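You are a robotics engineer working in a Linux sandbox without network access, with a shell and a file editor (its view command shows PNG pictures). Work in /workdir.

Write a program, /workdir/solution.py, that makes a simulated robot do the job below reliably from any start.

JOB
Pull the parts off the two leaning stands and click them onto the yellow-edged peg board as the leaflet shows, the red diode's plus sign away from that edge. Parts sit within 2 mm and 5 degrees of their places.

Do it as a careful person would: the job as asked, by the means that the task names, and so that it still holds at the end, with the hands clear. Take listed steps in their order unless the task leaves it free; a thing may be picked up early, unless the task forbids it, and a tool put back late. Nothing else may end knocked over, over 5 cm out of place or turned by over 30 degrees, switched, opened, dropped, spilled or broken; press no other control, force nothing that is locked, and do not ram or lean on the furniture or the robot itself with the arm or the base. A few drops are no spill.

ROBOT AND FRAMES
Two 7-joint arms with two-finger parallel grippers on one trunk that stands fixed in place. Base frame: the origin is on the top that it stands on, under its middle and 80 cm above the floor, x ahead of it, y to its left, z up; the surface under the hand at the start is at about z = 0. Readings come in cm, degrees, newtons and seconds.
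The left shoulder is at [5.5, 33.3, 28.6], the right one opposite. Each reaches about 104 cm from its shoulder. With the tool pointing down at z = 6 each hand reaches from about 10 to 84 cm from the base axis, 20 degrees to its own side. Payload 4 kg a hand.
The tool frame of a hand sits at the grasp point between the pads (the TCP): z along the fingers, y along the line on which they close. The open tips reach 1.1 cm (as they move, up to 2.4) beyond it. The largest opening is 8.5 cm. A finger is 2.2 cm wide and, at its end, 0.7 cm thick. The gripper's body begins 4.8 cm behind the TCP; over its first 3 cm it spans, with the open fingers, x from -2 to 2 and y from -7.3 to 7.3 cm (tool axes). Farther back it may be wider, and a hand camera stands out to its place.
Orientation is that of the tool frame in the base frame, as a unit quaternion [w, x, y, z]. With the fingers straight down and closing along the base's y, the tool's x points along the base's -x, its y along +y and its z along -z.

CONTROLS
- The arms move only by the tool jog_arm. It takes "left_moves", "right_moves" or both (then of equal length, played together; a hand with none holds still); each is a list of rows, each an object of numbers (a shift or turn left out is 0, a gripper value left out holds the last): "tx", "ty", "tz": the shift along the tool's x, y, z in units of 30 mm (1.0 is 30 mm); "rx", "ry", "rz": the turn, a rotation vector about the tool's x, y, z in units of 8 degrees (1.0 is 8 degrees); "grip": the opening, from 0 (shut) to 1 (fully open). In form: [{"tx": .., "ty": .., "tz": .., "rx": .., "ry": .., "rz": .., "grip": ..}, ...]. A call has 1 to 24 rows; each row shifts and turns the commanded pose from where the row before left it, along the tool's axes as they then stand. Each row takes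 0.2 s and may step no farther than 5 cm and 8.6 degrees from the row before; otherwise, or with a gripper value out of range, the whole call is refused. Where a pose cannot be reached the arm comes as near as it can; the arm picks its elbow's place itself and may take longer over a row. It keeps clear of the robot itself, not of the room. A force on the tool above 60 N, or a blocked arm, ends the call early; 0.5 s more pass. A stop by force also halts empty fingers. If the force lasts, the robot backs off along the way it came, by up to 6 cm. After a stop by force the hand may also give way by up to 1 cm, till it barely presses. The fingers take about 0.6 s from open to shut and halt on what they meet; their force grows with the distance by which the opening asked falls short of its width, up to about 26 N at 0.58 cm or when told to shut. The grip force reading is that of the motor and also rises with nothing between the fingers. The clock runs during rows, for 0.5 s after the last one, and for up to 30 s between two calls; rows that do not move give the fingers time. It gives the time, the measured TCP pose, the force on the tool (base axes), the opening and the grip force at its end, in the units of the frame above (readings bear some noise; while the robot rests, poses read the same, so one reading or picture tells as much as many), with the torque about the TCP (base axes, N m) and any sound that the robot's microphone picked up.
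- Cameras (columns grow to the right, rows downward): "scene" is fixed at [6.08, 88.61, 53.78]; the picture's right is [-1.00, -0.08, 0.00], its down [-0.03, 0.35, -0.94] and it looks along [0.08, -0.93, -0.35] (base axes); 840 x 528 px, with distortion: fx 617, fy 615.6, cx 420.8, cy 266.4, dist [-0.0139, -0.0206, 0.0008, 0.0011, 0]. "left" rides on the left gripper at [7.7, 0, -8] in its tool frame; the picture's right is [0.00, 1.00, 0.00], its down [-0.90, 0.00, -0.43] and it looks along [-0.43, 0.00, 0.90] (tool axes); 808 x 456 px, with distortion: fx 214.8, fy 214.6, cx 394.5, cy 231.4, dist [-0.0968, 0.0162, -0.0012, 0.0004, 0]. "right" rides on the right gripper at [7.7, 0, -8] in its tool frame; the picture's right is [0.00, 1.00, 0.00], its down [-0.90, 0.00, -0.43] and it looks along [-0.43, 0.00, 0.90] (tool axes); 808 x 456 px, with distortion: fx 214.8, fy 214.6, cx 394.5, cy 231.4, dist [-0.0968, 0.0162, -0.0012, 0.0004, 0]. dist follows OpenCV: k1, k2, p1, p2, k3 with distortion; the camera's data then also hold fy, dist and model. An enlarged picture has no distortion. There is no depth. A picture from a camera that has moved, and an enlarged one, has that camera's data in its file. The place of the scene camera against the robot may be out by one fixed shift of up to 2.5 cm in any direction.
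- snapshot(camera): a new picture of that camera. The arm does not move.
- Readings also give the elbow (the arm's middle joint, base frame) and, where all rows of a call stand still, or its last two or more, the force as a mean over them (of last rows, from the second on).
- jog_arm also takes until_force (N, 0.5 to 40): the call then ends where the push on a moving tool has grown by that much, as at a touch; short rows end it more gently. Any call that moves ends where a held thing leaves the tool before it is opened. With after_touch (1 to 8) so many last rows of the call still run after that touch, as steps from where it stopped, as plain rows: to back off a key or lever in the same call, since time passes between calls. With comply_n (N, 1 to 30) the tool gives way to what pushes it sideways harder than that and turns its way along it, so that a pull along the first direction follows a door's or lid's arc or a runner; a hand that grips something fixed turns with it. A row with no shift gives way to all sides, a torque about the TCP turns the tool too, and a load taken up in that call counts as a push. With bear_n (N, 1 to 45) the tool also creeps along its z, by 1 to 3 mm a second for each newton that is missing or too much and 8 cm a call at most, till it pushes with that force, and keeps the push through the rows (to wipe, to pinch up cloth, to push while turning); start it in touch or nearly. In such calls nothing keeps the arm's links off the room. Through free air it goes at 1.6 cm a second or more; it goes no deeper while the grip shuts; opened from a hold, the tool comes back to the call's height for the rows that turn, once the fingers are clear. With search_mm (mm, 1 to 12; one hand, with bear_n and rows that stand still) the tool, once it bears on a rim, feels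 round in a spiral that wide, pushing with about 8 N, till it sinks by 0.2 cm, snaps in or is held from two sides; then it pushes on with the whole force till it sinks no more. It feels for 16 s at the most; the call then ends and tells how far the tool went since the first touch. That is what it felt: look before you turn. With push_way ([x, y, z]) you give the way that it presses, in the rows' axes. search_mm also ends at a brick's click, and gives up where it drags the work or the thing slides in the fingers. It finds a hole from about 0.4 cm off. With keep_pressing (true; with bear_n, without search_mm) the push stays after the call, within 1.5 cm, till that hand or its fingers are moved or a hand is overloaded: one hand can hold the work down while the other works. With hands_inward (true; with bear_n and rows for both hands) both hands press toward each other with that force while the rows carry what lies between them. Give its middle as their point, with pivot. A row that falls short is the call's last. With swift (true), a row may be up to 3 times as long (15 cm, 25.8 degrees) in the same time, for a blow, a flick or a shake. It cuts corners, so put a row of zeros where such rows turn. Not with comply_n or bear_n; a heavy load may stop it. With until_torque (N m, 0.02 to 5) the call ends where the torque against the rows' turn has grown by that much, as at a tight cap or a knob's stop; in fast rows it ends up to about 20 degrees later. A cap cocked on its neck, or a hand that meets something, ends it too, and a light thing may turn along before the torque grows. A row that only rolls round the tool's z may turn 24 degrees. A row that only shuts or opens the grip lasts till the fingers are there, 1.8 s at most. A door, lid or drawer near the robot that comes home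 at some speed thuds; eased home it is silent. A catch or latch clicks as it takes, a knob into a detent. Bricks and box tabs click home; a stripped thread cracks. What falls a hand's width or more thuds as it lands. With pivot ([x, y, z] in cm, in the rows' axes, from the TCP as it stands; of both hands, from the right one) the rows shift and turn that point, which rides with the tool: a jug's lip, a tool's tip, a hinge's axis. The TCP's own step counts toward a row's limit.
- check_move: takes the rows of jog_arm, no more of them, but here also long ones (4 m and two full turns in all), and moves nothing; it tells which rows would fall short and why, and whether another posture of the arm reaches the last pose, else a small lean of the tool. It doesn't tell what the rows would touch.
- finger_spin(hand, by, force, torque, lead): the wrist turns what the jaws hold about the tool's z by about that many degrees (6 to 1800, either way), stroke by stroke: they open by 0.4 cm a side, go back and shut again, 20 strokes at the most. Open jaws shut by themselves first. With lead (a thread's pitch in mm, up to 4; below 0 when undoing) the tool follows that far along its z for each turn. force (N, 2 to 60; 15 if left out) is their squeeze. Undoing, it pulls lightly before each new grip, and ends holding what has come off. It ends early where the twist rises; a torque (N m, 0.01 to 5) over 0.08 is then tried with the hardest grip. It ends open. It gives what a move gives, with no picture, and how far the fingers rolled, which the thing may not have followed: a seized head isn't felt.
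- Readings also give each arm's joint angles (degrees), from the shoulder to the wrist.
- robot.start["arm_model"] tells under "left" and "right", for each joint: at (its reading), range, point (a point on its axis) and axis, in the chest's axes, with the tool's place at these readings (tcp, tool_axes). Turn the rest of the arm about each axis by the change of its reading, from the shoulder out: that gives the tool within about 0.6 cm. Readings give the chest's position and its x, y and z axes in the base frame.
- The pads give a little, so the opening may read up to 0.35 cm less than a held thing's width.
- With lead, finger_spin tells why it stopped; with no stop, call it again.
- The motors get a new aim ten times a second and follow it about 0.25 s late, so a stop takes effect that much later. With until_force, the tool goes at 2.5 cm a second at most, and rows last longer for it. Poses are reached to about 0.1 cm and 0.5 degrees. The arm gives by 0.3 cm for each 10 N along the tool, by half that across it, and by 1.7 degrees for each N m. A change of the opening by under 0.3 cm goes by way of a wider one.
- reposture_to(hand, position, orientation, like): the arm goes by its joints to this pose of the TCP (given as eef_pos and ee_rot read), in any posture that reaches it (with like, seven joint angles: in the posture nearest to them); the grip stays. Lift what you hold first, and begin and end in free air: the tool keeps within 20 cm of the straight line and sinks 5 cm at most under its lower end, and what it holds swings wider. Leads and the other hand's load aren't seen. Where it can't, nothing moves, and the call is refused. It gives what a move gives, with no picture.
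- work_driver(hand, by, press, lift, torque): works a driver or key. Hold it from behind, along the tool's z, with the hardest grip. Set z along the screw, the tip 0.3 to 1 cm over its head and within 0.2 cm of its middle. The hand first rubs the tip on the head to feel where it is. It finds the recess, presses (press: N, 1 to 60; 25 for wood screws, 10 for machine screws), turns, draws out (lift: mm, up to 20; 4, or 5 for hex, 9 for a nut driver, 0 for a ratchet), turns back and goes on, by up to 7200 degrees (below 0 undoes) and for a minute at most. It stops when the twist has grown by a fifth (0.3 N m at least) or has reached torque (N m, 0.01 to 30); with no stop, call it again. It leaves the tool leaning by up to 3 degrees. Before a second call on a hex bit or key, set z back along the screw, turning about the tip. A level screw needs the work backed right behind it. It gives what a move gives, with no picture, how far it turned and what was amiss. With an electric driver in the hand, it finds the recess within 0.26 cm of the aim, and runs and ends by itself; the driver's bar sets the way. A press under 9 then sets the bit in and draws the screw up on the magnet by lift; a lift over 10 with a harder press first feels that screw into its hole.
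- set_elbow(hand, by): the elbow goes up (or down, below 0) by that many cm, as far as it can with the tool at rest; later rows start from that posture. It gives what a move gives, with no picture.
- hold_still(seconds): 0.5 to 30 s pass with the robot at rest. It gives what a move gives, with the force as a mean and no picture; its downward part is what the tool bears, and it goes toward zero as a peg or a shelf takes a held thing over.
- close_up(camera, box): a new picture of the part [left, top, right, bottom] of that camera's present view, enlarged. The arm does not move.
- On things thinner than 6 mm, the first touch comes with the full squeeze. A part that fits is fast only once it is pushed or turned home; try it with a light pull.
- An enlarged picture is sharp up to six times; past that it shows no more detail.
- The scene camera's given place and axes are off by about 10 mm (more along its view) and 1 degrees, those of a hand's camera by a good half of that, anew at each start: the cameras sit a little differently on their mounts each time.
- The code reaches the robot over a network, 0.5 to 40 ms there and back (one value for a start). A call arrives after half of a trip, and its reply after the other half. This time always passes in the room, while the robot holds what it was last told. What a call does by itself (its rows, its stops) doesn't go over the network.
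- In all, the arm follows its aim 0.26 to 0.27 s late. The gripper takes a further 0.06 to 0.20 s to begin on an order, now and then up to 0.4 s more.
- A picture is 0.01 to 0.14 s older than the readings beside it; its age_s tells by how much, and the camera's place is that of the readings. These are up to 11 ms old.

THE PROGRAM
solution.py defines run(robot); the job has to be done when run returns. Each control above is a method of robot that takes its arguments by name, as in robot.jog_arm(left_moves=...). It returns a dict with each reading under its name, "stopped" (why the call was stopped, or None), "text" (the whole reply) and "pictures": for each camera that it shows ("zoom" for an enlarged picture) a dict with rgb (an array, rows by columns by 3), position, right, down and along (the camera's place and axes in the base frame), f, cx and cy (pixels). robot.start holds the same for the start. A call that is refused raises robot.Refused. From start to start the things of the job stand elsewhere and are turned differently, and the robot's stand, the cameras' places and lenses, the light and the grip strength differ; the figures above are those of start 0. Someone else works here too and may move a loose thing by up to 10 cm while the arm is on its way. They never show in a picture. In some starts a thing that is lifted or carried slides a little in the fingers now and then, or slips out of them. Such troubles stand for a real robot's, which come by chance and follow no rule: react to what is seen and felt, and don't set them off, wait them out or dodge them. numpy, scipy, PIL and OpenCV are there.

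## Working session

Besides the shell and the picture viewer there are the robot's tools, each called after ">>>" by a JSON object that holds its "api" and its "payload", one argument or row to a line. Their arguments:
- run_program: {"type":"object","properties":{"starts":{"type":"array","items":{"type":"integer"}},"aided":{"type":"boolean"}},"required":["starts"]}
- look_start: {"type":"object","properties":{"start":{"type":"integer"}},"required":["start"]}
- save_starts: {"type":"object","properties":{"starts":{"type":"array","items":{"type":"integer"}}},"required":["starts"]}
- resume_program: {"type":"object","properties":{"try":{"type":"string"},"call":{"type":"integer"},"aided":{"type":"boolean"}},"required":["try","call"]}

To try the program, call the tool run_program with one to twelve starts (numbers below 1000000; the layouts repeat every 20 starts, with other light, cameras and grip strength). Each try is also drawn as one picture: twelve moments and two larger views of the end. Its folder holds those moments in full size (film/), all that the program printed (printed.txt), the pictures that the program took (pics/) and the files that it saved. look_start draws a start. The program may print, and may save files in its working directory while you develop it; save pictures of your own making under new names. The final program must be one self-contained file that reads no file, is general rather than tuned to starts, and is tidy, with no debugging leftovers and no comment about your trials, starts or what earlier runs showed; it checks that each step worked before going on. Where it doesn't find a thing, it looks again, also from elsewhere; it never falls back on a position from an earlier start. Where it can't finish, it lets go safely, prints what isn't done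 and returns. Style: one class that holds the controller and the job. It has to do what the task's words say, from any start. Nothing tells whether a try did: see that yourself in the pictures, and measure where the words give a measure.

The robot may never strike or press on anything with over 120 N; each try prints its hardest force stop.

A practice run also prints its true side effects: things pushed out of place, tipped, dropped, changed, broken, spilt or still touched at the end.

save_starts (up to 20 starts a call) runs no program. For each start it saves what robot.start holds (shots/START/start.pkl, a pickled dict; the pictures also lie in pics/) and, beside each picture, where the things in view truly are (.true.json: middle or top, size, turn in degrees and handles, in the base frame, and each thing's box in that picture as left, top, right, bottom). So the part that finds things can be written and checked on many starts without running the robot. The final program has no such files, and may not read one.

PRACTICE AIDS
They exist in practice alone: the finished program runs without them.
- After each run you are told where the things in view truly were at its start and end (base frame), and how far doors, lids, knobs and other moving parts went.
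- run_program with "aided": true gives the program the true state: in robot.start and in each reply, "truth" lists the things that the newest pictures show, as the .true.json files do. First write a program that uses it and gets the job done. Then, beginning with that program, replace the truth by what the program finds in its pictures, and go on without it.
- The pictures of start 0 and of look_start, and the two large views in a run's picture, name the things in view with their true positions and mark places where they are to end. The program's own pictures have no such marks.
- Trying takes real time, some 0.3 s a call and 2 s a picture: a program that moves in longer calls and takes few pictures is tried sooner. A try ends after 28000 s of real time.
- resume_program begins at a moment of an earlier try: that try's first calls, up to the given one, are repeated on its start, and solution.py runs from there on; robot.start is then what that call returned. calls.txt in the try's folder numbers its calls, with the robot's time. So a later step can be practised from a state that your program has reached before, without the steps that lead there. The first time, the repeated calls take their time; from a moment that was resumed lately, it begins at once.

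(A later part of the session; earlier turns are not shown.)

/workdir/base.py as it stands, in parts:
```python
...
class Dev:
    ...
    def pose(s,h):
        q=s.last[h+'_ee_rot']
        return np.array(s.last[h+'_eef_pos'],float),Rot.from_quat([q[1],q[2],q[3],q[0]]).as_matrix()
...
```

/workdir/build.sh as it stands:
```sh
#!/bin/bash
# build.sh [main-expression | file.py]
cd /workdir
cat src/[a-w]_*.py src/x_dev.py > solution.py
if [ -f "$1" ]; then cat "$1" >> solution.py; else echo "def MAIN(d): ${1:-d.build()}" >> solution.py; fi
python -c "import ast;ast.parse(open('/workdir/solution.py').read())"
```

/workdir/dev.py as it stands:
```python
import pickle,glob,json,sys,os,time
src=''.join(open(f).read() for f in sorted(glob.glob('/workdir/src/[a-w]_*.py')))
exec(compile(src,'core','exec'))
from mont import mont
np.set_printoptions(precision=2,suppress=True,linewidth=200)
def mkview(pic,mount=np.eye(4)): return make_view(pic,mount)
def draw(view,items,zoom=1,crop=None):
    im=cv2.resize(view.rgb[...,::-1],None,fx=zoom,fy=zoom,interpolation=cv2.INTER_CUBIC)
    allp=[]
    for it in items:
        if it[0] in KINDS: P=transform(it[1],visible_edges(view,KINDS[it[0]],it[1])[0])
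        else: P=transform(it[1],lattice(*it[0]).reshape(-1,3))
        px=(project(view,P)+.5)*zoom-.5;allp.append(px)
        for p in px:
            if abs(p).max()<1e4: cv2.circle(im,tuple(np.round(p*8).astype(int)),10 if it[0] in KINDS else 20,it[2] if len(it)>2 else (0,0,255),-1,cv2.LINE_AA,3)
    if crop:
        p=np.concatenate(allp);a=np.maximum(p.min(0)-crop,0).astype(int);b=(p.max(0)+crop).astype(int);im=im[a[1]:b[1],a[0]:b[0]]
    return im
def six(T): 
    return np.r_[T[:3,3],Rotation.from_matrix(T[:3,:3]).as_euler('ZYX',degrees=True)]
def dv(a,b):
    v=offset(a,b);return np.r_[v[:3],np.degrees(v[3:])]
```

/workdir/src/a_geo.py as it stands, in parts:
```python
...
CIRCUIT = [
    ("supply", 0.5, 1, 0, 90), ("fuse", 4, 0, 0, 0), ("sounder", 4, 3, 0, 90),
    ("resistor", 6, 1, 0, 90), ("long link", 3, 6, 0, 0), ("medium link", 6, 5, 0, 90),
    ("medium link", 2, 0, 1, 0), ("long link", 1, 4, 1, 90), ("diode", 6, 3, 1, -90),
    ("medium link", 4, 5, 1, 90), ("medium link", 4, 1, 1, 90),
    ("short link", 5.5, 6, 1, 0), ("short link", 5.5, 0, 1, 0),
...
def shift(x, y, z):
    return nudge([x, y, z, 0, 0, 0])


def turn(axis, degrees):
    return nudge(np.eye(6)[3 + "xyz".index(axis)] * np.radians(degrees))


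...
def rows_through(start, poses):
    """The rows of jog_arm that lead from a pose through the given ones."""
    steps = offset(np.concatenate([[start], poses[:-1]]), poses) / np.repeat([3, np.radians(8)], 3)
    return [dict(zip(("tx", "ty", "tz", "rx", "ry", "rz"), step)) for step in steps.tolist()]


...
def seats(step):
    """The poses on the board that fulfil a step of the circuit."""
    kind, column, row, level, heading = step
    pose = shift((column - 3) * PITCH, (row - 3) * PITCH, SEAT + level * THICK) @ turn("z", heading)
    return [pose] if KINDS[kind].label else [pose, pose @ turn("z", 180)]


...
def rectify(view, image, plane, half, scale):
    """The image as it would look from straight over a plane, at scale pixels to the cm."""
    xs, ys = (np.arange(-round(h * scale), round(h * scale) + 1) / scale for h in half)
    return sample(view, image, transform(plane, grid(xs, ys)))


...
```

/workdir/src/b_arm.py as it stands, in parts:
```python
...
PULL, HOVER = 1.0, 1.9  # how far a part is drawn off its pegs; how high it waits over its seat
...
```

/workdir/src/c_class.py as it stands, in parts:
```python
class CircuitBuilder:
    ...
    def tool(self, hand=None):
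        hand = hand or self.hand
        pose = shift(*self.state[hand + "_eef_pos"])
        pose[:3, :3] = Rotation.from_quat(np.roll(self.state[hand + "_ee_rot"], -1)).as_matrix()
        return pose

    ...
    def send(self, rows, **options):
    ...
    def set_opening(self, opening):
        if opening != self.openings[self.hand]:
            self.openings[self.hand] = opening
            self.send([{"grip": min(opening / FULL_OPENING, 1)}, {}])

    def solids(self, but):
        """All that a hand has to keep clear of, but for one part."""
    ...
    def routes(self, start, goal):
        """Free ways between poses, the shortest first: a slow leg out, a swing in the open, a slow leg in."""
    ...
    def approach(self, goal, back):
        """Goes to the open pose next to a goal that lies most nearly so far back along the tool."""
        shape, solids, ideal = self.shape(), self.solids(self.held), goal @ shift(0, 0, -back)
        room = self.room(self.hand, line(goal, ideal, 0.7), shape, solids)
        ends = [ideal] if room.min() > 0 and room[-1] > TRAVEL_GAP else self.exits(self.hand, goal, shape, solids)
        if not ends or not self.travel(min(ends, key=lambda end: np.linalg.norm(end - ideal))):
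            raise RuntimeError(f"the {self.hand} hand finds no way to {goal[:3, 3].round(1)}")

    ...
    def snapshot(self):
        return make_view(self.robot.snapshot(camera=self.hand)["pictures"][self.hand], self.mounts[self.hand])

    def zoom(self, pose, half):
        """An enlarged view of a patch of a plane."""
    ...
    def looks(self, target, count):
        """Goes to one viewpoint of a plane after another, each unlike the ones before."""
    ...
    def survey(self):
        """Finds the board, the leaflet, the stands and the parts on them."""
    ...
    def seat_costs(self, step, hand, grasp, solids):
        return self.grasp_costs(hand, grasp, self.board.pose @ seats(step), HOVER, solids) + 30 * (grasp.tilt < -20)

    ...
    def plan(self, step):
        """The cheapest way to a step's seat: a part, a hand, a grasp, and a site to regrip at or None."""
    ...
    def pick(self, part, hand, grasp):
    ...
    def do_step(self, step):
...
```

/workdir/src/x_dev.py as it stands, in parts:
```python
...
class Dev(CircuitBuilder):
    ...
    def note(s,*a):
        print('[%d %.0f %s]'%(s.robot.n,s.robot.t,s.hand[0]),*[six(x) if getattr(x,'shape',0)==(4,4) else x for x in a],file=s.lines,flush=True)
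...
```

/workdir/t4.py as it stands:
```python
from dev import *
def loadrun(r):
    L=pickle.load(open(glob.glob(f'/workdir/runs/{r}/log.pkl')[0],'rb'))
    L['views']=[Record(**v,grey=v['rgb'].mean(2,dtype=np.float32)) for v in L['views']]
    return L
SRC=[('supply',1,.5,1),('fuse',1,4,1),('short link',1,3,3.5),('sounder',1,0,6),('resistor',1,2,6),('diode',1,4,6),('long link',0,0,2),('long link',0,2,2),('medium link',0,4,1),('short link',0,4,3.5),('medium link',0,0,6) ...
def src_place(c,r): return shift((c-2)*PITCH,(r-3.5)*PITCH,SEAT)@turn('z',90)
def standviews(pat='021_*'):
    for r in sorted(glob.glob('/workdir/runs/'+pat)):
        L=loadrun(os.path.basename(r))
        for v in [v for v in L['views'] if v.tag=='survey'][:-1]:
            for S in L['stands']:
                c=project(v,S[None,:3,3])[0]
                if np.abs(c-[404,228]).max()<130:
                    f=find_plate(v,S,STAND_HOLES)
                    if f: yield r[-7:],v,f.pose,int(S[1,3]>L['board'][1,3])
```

```bash
cd /workdir; for s in 29 31 32 34 35 36 38 27; do echo "== $s"; grep -h "TROUBLE\|SEARCH\|searched\|tapped\|end:\|thud\|left the" runs/026_start$s/log.txt | cut -c1-190 | head -12; done
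```

```text
== 29
[85 134 r] TROUBLE the right hand cannot reach [15.9 30.7  7.7]
[180 277 r] searched [ 0.06 -0.1  -0.07  0.38 -0.28 -0.1 ] [0.1, 0.3, 0.4] 1
[378 597 l] searched [-0.02  0.15  0.03 -0.1  -0.01  0.13] [-0.6, -0.6, 0.9] 1
[488 764 r] searched [ 0.19 -0.02 -0.08 -0.2   0.37  0.04] [-0.1, 0.0, 0.7] 1
[529 832 l] searched [ 0.15  0.19 -0.02  0.17  0.04  0.06] [-0.4, -0.4, 0.6] 1
[608 979 r] end: real 1621 s, lowest elbow 51 {'reposture_to': 86.1, 'snapshot': 39.5, 'close_up': 142.1, 'check_move': 117.8, 'jog_arm': 979.1, 'set_elbow': 71.5} cpu 161
== 31
[577 962 l] end: real 1568 s, lowest elbow 41 {'reposture_to': 110.0, 'snapshot': 41.2, 'close_up': 139.7, 'check_move': 111.0, 'jog_arm': 917.0, 'set_elbow': 62.2} cpu 162
== 32
[250 407 l]   jog_arm ['stopped in row 10 (left hand): the held thing left the tool; the commanded pose is now the measured one']
[250 407 l] TROUBLE the long link has slipped out of the fingers
[254 410 l] SEARCH long link
[266 422 l] end: real 772 s, lowest elbow 47 {'reposture_to': 50.6, 'snapshot': 41.3, 'close_up': 75.5, 'check_move': 52.6, 'jog_arm': 421.9, 'set_elbow': 44.7} cpu 70
== 34
[167 310 l] searched [-0.17  0.1  -0.03 -0.32  0.72  0.17] [0.0, -0.2, 1.2] 1
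[573 970 l] end: real 1512 s, lowest elbow 40 {'reposture_to': 100.8, 'snapshot': 35.9, 'close_up': 127.3, 'check_move': 95.9, 'jog_arm': 902.9, 'set_elbow': 68.1} cpu 154
== 35
[281 486 r] searched [ 0.13  0.08 -0.1  -0.09  0.21 -0.07] [-0.3, -0.9, 1.1] 1
[316 552 l] TROUBLE the left hand cannot reach [14.5 35.3  6.5]
[329 561 l] TROUBLE the left hand cannot reach [14.5 35.3  6.5]
[355 578 l] TROUBLE the left hand cannot reach [14.5 35.3  6.5]
[379 595 l] TROUBLE the left hand cannot reach [14.5 35.3  6.5]
[431 686 r] searched [ 0.31 -0.05  0.09 -0.06 -0.05  1.46] [-0.3, 0.1, 0.3] 1
[466 737 r] searched [ 0.1   0.02  0.14 -0.07 -0.01 -0.21] [-1.1, 0.8, 0.2] 1
[666 1099 l] end: real 1900 s, lowest elbow 40 {'reposture_to': 142.8, 'snapshot': 45.2, 'close_up': 153.2, 'check_move': 185.6, 'jog_arm': 1063.1, 'set_elbow': 82.9} cpu 204
== 36
[131 201 r] TROUBLE the right hand finds no way to [19.9 23.6  7.7]
[200 288 r] TROUBLE the right hand finds no way to [31.6 34.  16.1]
[217 297 r] TROUBLE the right hand finds no way to [31.6 34.  16.1]
[341 464 r] searched [-0.12 -0.01  0.07 -0.62  0.2   0.13] [-1.1, -0.4, -0.2] 1
[408 571 l] searched [ 0.18  0.14  0.04 -0.05 -0.    0.36] [-0.5, -0.7, 0.8] 1
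[485 697 l] searched [ 0.17  0.09  0.02  0.09  0.1  -0.05] [-0.4, -0.2, 0.7] 1
[595 883 r] end: real 1429 s, lowest elbow 45 {'reposture_to': 92.2, 'snapshot': 41.0, 'close_up': 129.5, 'check_move': 142.1, 'jog_arm': 786.7, 'set_elbow': 60.6} cpu 150
== 38
[262 412 l] searched [-0.05 -0.11 -0.   -1.09 -0.    0.3 ] [0.5, 0.1, 1.1] 1
[510 806 r] end: real 1286 s, lowest elbow 47 {'reposture_to': 82.1, 'snapshot': 37.0, 'check_move': 80.6, 'jog_arm': 775.7, 'set_elbow': 56.9, 'close_up': 122.1} cpu 116
== 27
[240 398 r] searched [ 0.17 -0.01  0.01 -0.05  0.06 -0.13] [1.2, 0.3, 1.2] 1
[272 446 r] searched [-0.14 -0.14  0.04  0.01  0.18 -0.01] [0.2, 1.0, 0.9] 1
[339 558 l] searched [ 0.14 -0.2  -0.03  0.16  0.26  0.18] [0.0, 0.6, 0.3] 1
[480 763 l] searched [ 0.1  -0.    0.07  0.01 -0.01 -0.26] [0.3, 0.4, 0.6] 1
[512 811 l] searched [ 0.19 -0.21  0.09 -0.08 -0.9  -0.2 ] [-0.5, 0.3, 1.1] 1
[563 892 r] end: real 1377 s, lowest elbow 45 {'reposture_to': 104.8, 'snapshot': 39.0, 'close_up': 134.9, 'check_move': 88.2, 'jog_arm': 810.5, 'set_elbow': 62.6} cpu 123
```

View /workdir/runs/026_start29/film.png

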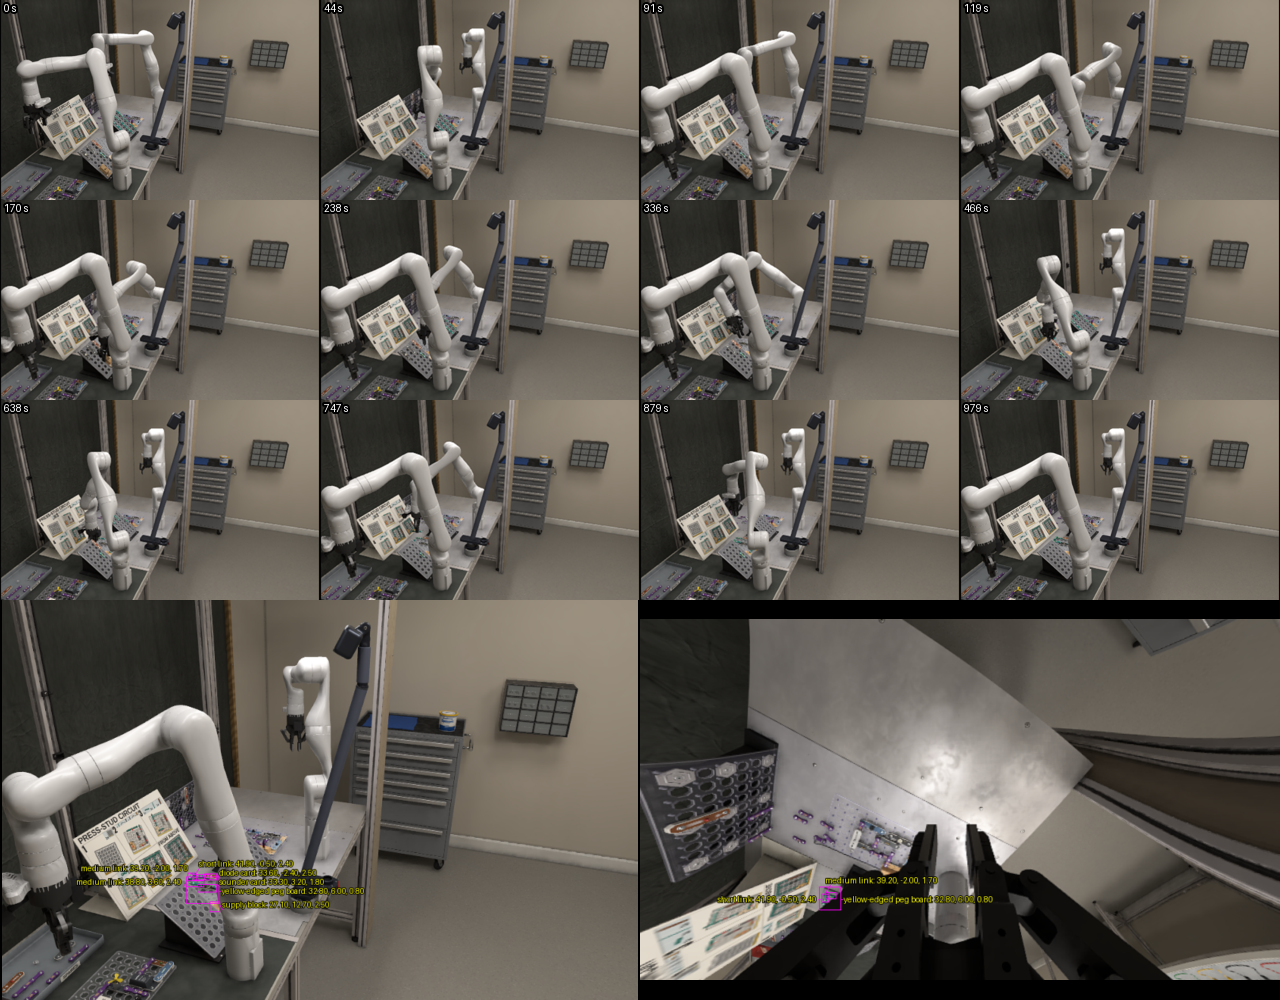

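```bash
cd /workdir && grep -v CHECK runs/026_start32/log.txt | grep -A16 "plan ('long" | cut -c1-200; grep -h "grip\|pressed" runs/026_start32/log.txt | cut -c1-120; ls runs/026_start32/pics | tail -8
```

```text
[224 357 r] plan ('long link', 3, 6, 0, 0) 5 left (0, 0, 0) [ 23.92 -10.34   6.09   8.06 -37.74  -0.09] 
[228 368 r] follow rise [ 30.03   0.24  32.    54.16   0.   180.  ] [74 15 27 88 -7 79  7] [ 0.12  0.14 -0.01]
[229 375 r]   reposture [-59  14   0  88   0  78   0] [-58  14   1  88   0  78   0]
[230 381 l]   reposture [69 14  0 88  0 78  0] [67 14 -3 88  1 78 -1]
[235 389 l] follow travel [  19.    -11.03   12.51 -171.94   37.74 -179.91] [ 89  40 -12 100  49  65  41] [ 0.06 -0.03 -0.01]
[236 389 l] check long link [ 0.    0.01  0.02  0.01 -0.29  0.01] 0.97
[238 392 l] follow close_in [  21.69  -10.65    9.   -171.94   37.93 -179.81] [ 87  44 -10 102  53  59  38] [-0.01  0.05  0.06]
[240 394 l] at [-0.01 -0.02 -0.02 -0.08  0.05  0.03]
[241 395 l] closed 1.39 1.38 [0.3, -0.8, -0.1]
[247 404 l] follow travel [  44.57    9.11   10.29  -91.57   -0.2  -180.  ] [ 23  34 -12 101  10  45  52] [-0.02 -0.05 -0.12]
[250 407 l]   jog_arm ['stopped in row 10 (left hand): the held thing left the tool; the commanded pose is now the measured one']
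[250 407 l] TROUBLE the long link has slipped out of the fingers
[252 410 l] follow travel [  44.58    9.2    10.57  -91.78   -0.16 -180.  ] [ 23  34 -12 101  10  45  51] [ 0.03 -0.02  0.06]
[254 410 l] SEARCH long link
[260 415 l] follow travel [ 44.61  16.79  22.   -90.     0.   180.  ] [ 12  21 -14  98   6  62  62] [ 0.08  0.02 -0.01]
[265 422 l] follow travel [ 37.99   5.37  22.    30.     0.   180.  ] [ 46  20   7  98  -3  61 -68] [-0.02  0.04  0.1 ]
[266 422 l] Traceback (most recent call last):
[95 163 r] grip [-0.15  0.06 -0.08  0.14 -0.18  0.09] 0.61
[123 207 r] grip [ 0.07 -0.02  0.02 -0.23  0.28 -0.16] 0.97
[125 211 r] pressed [ 0.02 -0.04  0.04  0.    0.07 -0.01] [0.1, -0.1, 0.9] 1
[151 247 r] grip [0.07 0.07 0.03 0.2  0.38 0.1 ] 0.99
[156 254 r] pressed [-0.07  0.05 -0.02  0.    0.12  0.42] [0.4, 0.7, 0.4] 1
[184 303 r] grip [-0.08 -0.07  0.06  0.08 -0.7  -0.09] 0.97
[187 308 r] pressed [-0.05 -0.01  0.04  0.04  0.02 -0.05] [-0.1, 2.6, -1.0] 1
[216 347 r] grip [ 0.01 -0.08 -0.04  0.13 -1.43  0.03] 1.0
[219 352 r] pressed [-0.06 -0.03 -0.01  0.12 -0.4  -0.04] [0.0, 0.8, 0.5] 1
292_scene.json
292_scene.png
293_left.json
293_left.png
298_left.json
298_left.png
303_left.json
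303_left.png
```

```bash
cd /workdir && for s in 29 31 34 35 36 38 27; do echo "== $s"; grep -h "\] grip" runs/026_start$s/log.txt | sed 's/.*grip//' | tr -s ' ' | awk '{gsub(/[\[\]]/,""); printf "(%s %s %s | %s %s %s) ", $1,$2,$3,$4,$5,$6} END {print ""}' | cut -c1-700; done
```

```text
== 29
(-0.27 -0.01 0.07 | -0.31 -0.51 -0.14) (-0. 0.03 -0.03 | -0.98 0.64 0.26) (0.01 -0.01 -0.02 | 0.33 -0.92 -0.12) (-0.02 -0.01 -0.02 | -0.06 -0.42 0.55) (-0.04 -0.01 0.04 | -0.01 -1.18 -0.04) (-0.02 -0.02 -0.05 | 0.46 -0.1 0.21) (-0.02 0.06 -0.03 | -0.38 -0.34 0.03) (-0.06 -0.17 0.07 | 0.91 -0.23 -0.11) (-0.08 0.06 -0.02 | -0.32 -0.2 -0.2) (0.03 0.06 0.04 | -0.47 0.03 -0.27) (0.01 -0.04 0.13 | 0.05 -0.26 -0.17) (0.02 -0. 0.02 | 0.03 -0.84 -0.08) (0.12 0.06 0.05 | -0.11 -1.01 0.02) (0.05 0.07 -0. | 0.21 0.37 -0.16) (-0.01 -0. 0.01 | 0.04 -0.17 -0.15) 
== 31
(-0.01 0.06 -0.05 | 0.55 -1.95 -0.23) (-0.03 -0.02 0.03 | 0.18 -0.26 -0.02) (-0.13 -0.03 -0.02 | 0.2 -0.34 -0.13) (-0.06 0.03 0.09 | 0.02 -0.99 -0.46) (-0.09 -0.02 -0.02 | -0.36 0.14 0.24) (-0.08 -0.1 0.01 | -0.24 -0.11 -0.07) (-0.08 0.07 0.08 | -1.34 0.12 -0.14) (-0.06 -0.08 -0.1 | 0.17 -0.04 -0.03) (0.04 -0.09 0. | -0.51 0.19 0.09) (0.06 0.03 0.05 | 0.03 -0.35 -0.16) (0.08 0.02 -0.03 | 0.08 0.23 0.23) (0.05 0.09 -0. | 0.32 -0.07 0.) (0.01 0.08 0.05 | -0.12 1.1 -0.18) (-0.06 -0.09 0.05 | -0.17 -0.61 -0.03) (0.13 0.03 -0.01 | -0.42 -1.7 -0.2) 
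== 34
(0.02 0.11 0. | -1.6 -0.35 -0.15) (0.04 0.04 -0.03 | -0.69 -0.29 0.01) (-0.12 0.04 0.07 | -0.04 0.44 0.1) (-0.13 -0.03 -0.04 | 0.01 -0.96 -0.29) (0.03 0.09 -0. | -0.06 0.42 -0.02) (0.02 -0.09 -0.08 | 0.18 0.54 -0.08) (-0.07 0.1 -0.07 | -2.43 -0.05 0.34) (0.03 -0.08 -0.07 | 0.49 0.49 -0.08) (-0.04 -0.08 0.04 | 0.45 -0.08 -0.07) (0.09 -0.04 0.04 | 0.19 -0.47 -0.02) (0.09 -0.04 -0.13 | 0.19 -0.01 -0.12) (-0.01 -0.08 -0. | 0.42 -0.78 -0.07) (0.07 -0.08 -0. | 0.24 -0.58 -0.16) (0.04 -0.09 0.07 | 0.01 -1.27 -0.08) (-0.11 -0.03 -0.1 | 0.23 -0.44 0.12) 
== 35
(0.05 0.04 -0.08 | 0.01 -1.57 -0.) (-0.02 -0.18 -0.03 | -0.4 -0.08 0.27) (0.01 0.02 0.03 | -0.03 -0.5 -0.17) (0.02 0.02 0. | -0.08 -1.31 -0.12) (0.13 -0.03 0.02 | 0.16 0.05 0.09) (0.05 -0.03 -0.07 | 0.07 -0.66 0.17) (0.01 0.03 0.09 | 0.12 0.22 -0.18) (0.33 -0.11 0.24 | 0.17 -0.58 2.6) (0.03 -0.02 -0.02 | -0.04 0.3 -0.21) (-0.01 -0.11 -0.04 | 1.15 -0.48 0.16) (0.02 0.02 0.01 | -0.37 0.96 -0.11) (0. -0.02 -0.03 | 0.05 0.1 -0.02) (-0.02 -0.03 0.03 | -0.13 -0.55 0.08) (0.11 0.06 0.02 | 1. -0.47 0.53) 
== 36
(0.07 0.16 0.04 | -0.32 0.05 -0.03) (-0.1 0.01 -0.18 | 0.84 0.31 -0.06) (-0.05 -0.1 0.02 | 0.23 0.05 -0.15) (-0.16 -0.09 -0.14 | 0.28 -1.36 -0.27) (0.06 -0.11 0. | -0.39 -0.24 0.02) (-0.1 0.02 -0.05 | -0.98 -0.24 -0.13) (0.04 -0.1 -0.02 | -0.23 0. -0.2) (0.15 0.02 -0.03 | -0.57 -0.12 -0.2) (0.09 -0.1 0.01 | 0.12 -0.5 -0.25) (0.03 0.03 0.01 | -0.4 -0.34 0.02) (-0.03 -0.03 -0.04 | 0.02 -0.14 -0.35) (-0. 0.03 0.05 | -0.12 -1.31 -0.11) (-0.07 -0.1 -0.02 | 0.21 -0.1 -0.43) 
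== 38
(-0.07 -0.05 -0.04 | 0.62 -2.23 0.12) (-0.03 -0.06 0.06 | 0.61 -1.09 0.07) (0.06 -0.06 0.12 | 0.11 -1.3 0.11) (-0.06 0.12 -0.08 | 0.57 -0.33 0.15) (0.12 -0.02 0.01 | -0.73 0.05 -0.05) (-0.02 -0.12 0.09 | -4.94 -0.06 0.26) (0.15 -0.02 -0.01 | -0.74 -1.15 0.) (-0.02 -0.02 0.06 | -0.48 -0.15 0.04) (0.07 0.04 -0. | -0.22 -0.49 0.09) (0.08 -0.01 0.05 | -0.3 -1.02 -0.13) (-0.05 -0.01 0.01 | -0.22 0.17 -0.16) (0. -0.02 -0.04 | -0.3 -0.38 0.12) (-0.02 -0.08 -0.1 | -0.05 -0.36 -0.53) 
== 27
(0.05 -0.04 -0.07 | 0. -1.39 -0.52) (-0.03 -0.06 -0.05 | 0.13 -0.52 -0.01) (-0.12 0.07 0.03 | -0.31 0.4 -0.2) (0.29 0.06 -0.05 | -0.14 -0.44 -0.16) (0.13 0.06 -0.05 | -0.08 0.08 -0.07) (-0.1 -0.05 -0.12 | 0.22 0.04 0.16) (-0. -0.05 -0.03 | 0.68 -0.04 -0.13) (-0.02 -0.07 -0.01 | -0.19 -0.43 -0.09) (0.1 -0.08 0.09 | -0.31 0.23 -0.1) (-0.12 -0.06 -0.05 | 0.15 -0.27 -0.17) (0.07 -0.07 0.08 | 0.15 -1.42 -0.16) (0.01 -0.07 -0.01 | 0.14 -0.07 -0.21) (0.05 -0.07 -0.01 | -0.16 -2.45 0.36) (0.05 -0.17 0.01 | 1.68 0.54 0.39) 
```

```bash
cd /workdir && cat > t11.py <<'EOF'
from t4 import *
ims=[]
for r,k,c in (('025_start20',0,[17.0,6.4,.5]),('025_start20',2,[29.5,5.7,1.7]),('025_start20',4,[38.7,-7.9,.5]),('025_start23',2,[35.7,36.8,1.7]),('025_start23',6,[40.1,18.8,.5]),('025_start33',0,[14.5,8.2,.5]),('025_start33',4,[36.1,-.9,2.4]),('025_start21',2,[28.2,55.5,12.9])):
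    L=loadrun(r)
    T=[v for v in L['views'] if v.tag=='tour'][4*k:4*k+4]
    row=[np.nan_to_num(rectify(v,v.rgb.astype(np.float32),shift(*c),(6,6),16)).astype(np.uint8)[...,::-1] for v in T]
    ims.append(np.hstack(row))
cv2.imwrite('v/a.png',np.hstack([np.vstack(ims[:4]),np.vstack(ims[4:])]))
EOF
python t11.py
```

```text
(no output)
```

View /workdir/v/a.png

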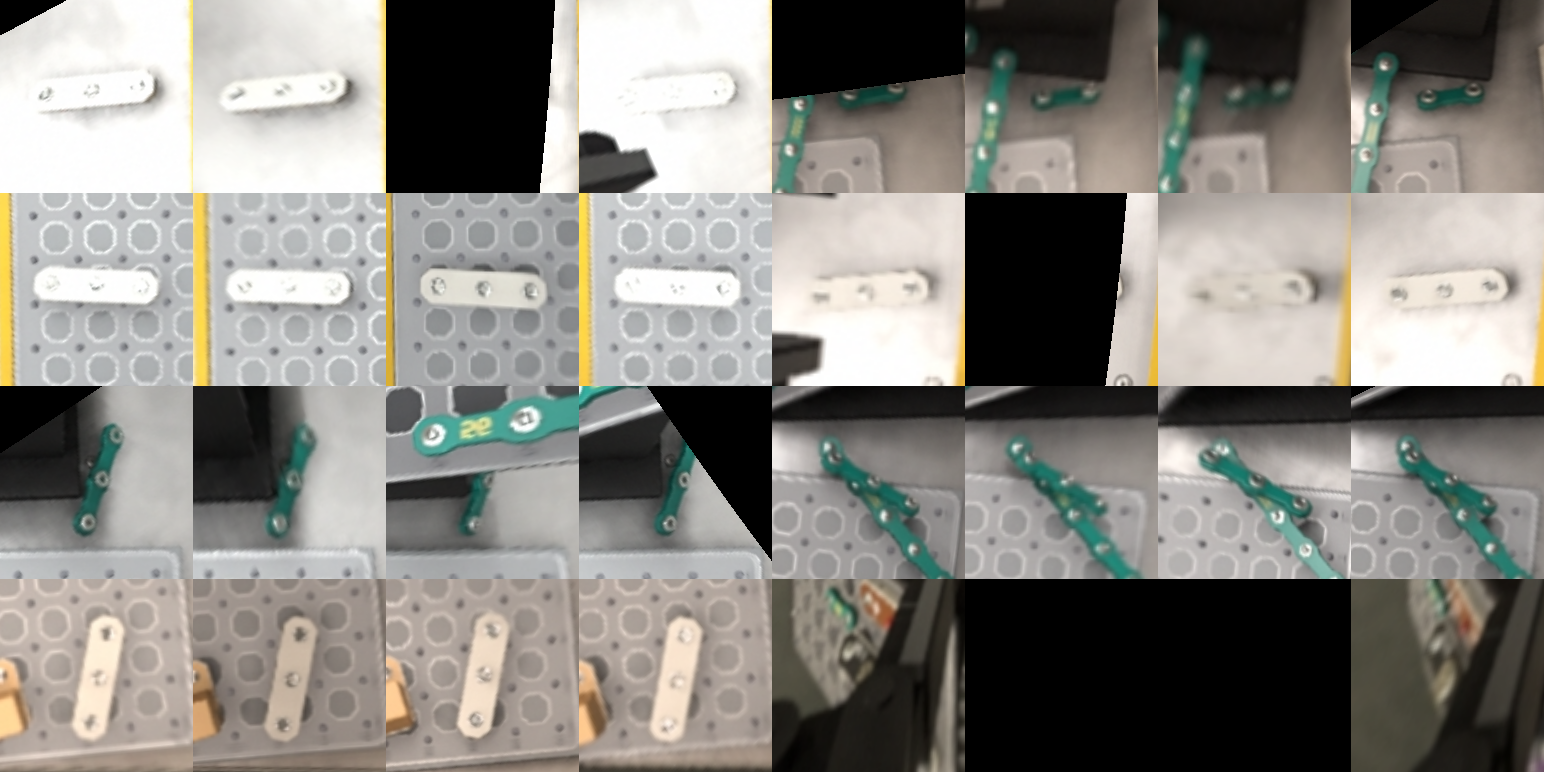

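```bash
cd /workdir && grep -h -B1 "TROUBLE" runs/026_start35/log.txt runs/026_start36/log.txt runs/026_start29/log.txt | cut -c1-200 | head -8; grep -h "CHECK" runs/026_start35/log.txt runs/026_start36/log.txt runs/026_start29/log.txt | sed 's/.*CHECK//' | sed 's/[0-9.]\+/N/g' | sort | uniq -c | sort -rn | head; grep -h "plan\|TROUBLE" runs/026_start35/log.txt | cut -c1-150 | sed -n 7,18p; grep -h "plan\|TROUBLE" runs/026_start36/log.txt | cut -c1-150 | sed -n 1,12p
```

```text
[316 552 l] follow close_in [  14.54   35.3     6.53  -90.29  -45.96 -179.8 ] False False
[316 552 l] TROUBLE the left hand cannot reach [14.5 35.3  6.5]
--
[329 561 l] follow close_in [  14.51   35.26    6.53  -90.37  -46.06 -179.74] False False
[329 561 l] TROUBLE the left hand cannot reach [14.5 35.3  6.5]
--
[355 578 l] follow close_in [  14.53   35.28    6.51  -90.31  -46.06 -179.81] False False
[355 578 l] TROUBLE the left hand cannot reach [14.5 35.3  6.5]
     13  left hand would fall short: row N (row N: the arm would meet the robot's body; short by N cm and N degrees; no clear posture r
     11  left hand would fall short: row N (row N: the arm would meet the robot's body; short by N cm and N degrees; no clear posture
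      4  right hand would fall short: row N, N, N, N, N, N (row N: the arm would meet the other arm; short by N cm and N degrees
      4  right hand would fall short: row N, N (row N: the arm would meet the other arm; short by N cm and N degrees; no clear post
      4  right hand would fall short: row N, N (row N: joint N, N at its end (N is at the shoulder); short by N cm and N degrees; a
      4  right hand would fall short: row N (row N: the arm would meet the robot's body; short by N cm and N degrees; no clear posture 
      3  right hand would fall short: row N, N, N (row N: the arm would meet the other arm; short by N cm and N degrees; no clear p
      3  right hand would fall short: row N (row N: the arm would meet the robot's body; short by N cm and N degrees; no clear postur
      2  right hand would fall short: row N, N, N, N, N, N, N, N (row N: joint N, N at its end (N is at the shoulder); short by N cm 
      2  right hand would fall short: row N, N, N, N, N, N, N, N (row N: joint N, N at its end (N is at the shoulder); short by N cm
[286 491 r] plan ('medium link', 2, 0, 1, 0) 49 left (0, 0, 46) [ 25.78   3.7    4.46   7.91 -37.9    0.  ] 
[316 552 l] TROUBLE the left hand cannot reach [14.5 35.3  6.5]
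[320 556 l] plan ('medium link', 2, 0, 1, 0) 48 left (0, 0, 46) [ 25.74   3.73   4.47   7.71 -37.74  -0.12] 
[329 561 l] TROUBLE the left hand cannot reach [14.5 35.3  6.5]
[344 570 l] plan ('medium link', 2, 0, 1, 0) 78 left (0, 0, 46) [ 25.74   3.73   4.47   7.71 -37.74  -0.12] 
[355 578 l] TROUBLE the left hand cannot reach [14.5 35.3  6.5]
[368 587 l] plan ('medium link', 2, 0, 1, 0) 108 left (0, 0, 46) [ 25.74   3.73   4.47   7.71 -37.74  -0.12] 
[379 595 l] TROUBLE the left hand cannot reach [14.5 35.3  6.5]
[383 599 l] plan ('medium link', 2, 0, 1, 0) 119 left (0, 0, 46) [ 25.74   3.73   4.47   7.71 -37.74  -0.12] [ 37.5   40.42   0.   -90.     0.     0. 
[395 622 l] plan ('medium link', 2, 0, 1, 0) 122 right (180, np.float64(-2.8), -42) [ 37.5   40.42   0.   -90.     0.     0.  ] 
[436 690 r] plan ('long link', 1, 4, 1, 90) 15 right (0, 0, 12) [ 27.19   9.57   6.17   7.66 -37.74  -0.09] 
[471 742 r] plan ('diode', 6, 3, 1, -90) 54 left (90, 0, 24) [ 30.5   44.94  13.09  -5.28 -37.8   -0.02] 
[74 127 r] plan ('supply', 0.5, 1, 0, 90) 94 right (90, 0, -36) [ 22.74  33.3    4.38  -3.59 -37.92   0.09] 
[112 197 r] plan ('fuse', 4, 0, 0, 0) 19 right (0, 0, 24) [ 22.07  23.46   4.46  -3.77 -38.05  -0.11] 
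[131 201 r] TROUBLE the right hand finds no way to [19.9 23.6  7.7]
[142 212 r] plan ('fuse', 4, 0, 0, 0) 33 right (270, 0, 24) [ 22.07  23.46   4.46  -3.77 -38.05  -0.11] 
[182 275 r] plan ('sounder', 4, 3, 0, 90) 17 right (0, 0, 12) [ 33.79  33.81  13.05  -3.93 -38.1   -0.11] 
[200 288 r] TROUBLE the right hand finds no way to [31.6 34.  16.1]
[204 292 r] plan ('sounder', 4, 3, 0, 90) 20 right (180, 0, -12) [ 33.79  33.81  13.05  -3.93 -38.1   -0.11] 
[217 297 r] TROUBLE the right hand finds no way to [31.6 34.  16.1]
[221 300 r] plan ('sounder', 4, 3, 0, 90) 29 right (0, 0, 24) [ 33.79  33.81  13.05  -3.93 -38.1   -0.11] 
[251 342 r] plan ('resistor', 6, 1, 0, 90) 12 right (0, 0, 12) [ 33.44  28.24  13.04  -3.72 -37.77  -0.12] 
[284 381 r] plan ('long link', 3, 6, 0, 0) 5 right (0, 0, 0) [ 34.45  -8.15   6.08  -0.13 -37.83  -0.06] 
[313 423 r] plan ('medium link', 6, 5, 0, 90) 18 right (270, 0, 0) [ 43.28  -8.35  13.05  -0.4  -37.69   0.06] 
```

```bash
cd /workdir && cat > e4.py <<'EOF'
def stage1(d,at):
    for _ in d.looks(at,3):
        d.snapshot();d.zoom(at,(15,15))
def stage2(d,at):
    for _ in d.looks(at,3):
        d.zoom(at,(7.5,7.5))
def MAIN(d):
    d.survey()
    seed=int(d.board.pose[0,3]*1000);rng=np.random.default_rng(seed)
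    k=int(rng.choice([0,0,2,4,5,6]));d.note('k',k)
    for step in CIRCUIT[:k]: d.do_step(step)
    known={}
    for step in CIRCUIT[k:k+9]:
        part=None
        try:
            part,hand,g,site=d.plan(step);d.pick(part,hand,g)
            seat=seats(step)[d.seat_costs(step,hand,g,d.solids(part)).argmin()]
            goal=(d.board.pose@seat if site is None else site)@shift(0,0,HOVER+rng.uniform(.5,3))@g.pose
            legs=next(d.routes(d.aims[hand],goal));u=rng.uniform()
            way=np.concatenate(legs)
            n=int(len(legs[0])*rng.uniform()) if u<.2 else len(way) if u>.75 else len(legs[0])+int(len(legs[1])*rng.uniform())
            rows=rows_through(d.aims[hand],way[:n+1])
            for r in rows[-2:]: r['grip']=min(1,(g.width+1)/8.5)
            d.held=None
            for i in range(0,len(rows),24): d.send(rows[i:i+24])
            d.aims[hand]=d.tool();at=d.tool()@d.grip
            d.note('drop',part.name,at);d.parts=[p for p in d.parts if p is not part];d.openings[hand]=0;d.set_opening(min(8.5,g.width+1.5))
            d.approach(d.aims[hand],4);d.set_opening(0)
            n0=len(d.views);stage1(d,shift(*at[:2,3],2))
            T=[t for v in d.views[n0:] for t in v['truth'] or [] if t['name'].startswith(part.name)]
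            old=[(p.plate.pose@p.place)[:3,3] for p in d.parts if p.name==part.name]+known.get(part.name,[])
            T=[t for t in T if all(np.linalg.norm(np.subtract(t['centre'],o))>1.2 for o in old)]
            d.note('landed',T[:1])
            for v in d.views[n0:]: v.update(case=n0,name=part.name,at=at,true=T[0] if T else None)
            if T:
                t=T[0];known.setdefault(part.name,[]).append(t['centre']);n1=len(d.views)
                P=shift(*t['centre'])
                if t['centre'][2]>4: P=P@turn('z',-90)@turn('x',38)
                stage2(d,P)
                for v in d.views[n1:]: v.update(case=n0,name=part.name,at=at,true=t)
        except (RuntimeError,StopIteration) as e:
            d.note('TROUBLE',e)
            if d.held is not None: d.held=None;d.set_opening(8)
            d.parts=[p for p in d.parts if p is not part]
            try: d.approach(d.aims[d.hand],4)
            except RuntimeError: pass
EOF
./build.sh e4.py
```

```text
(no output)
```

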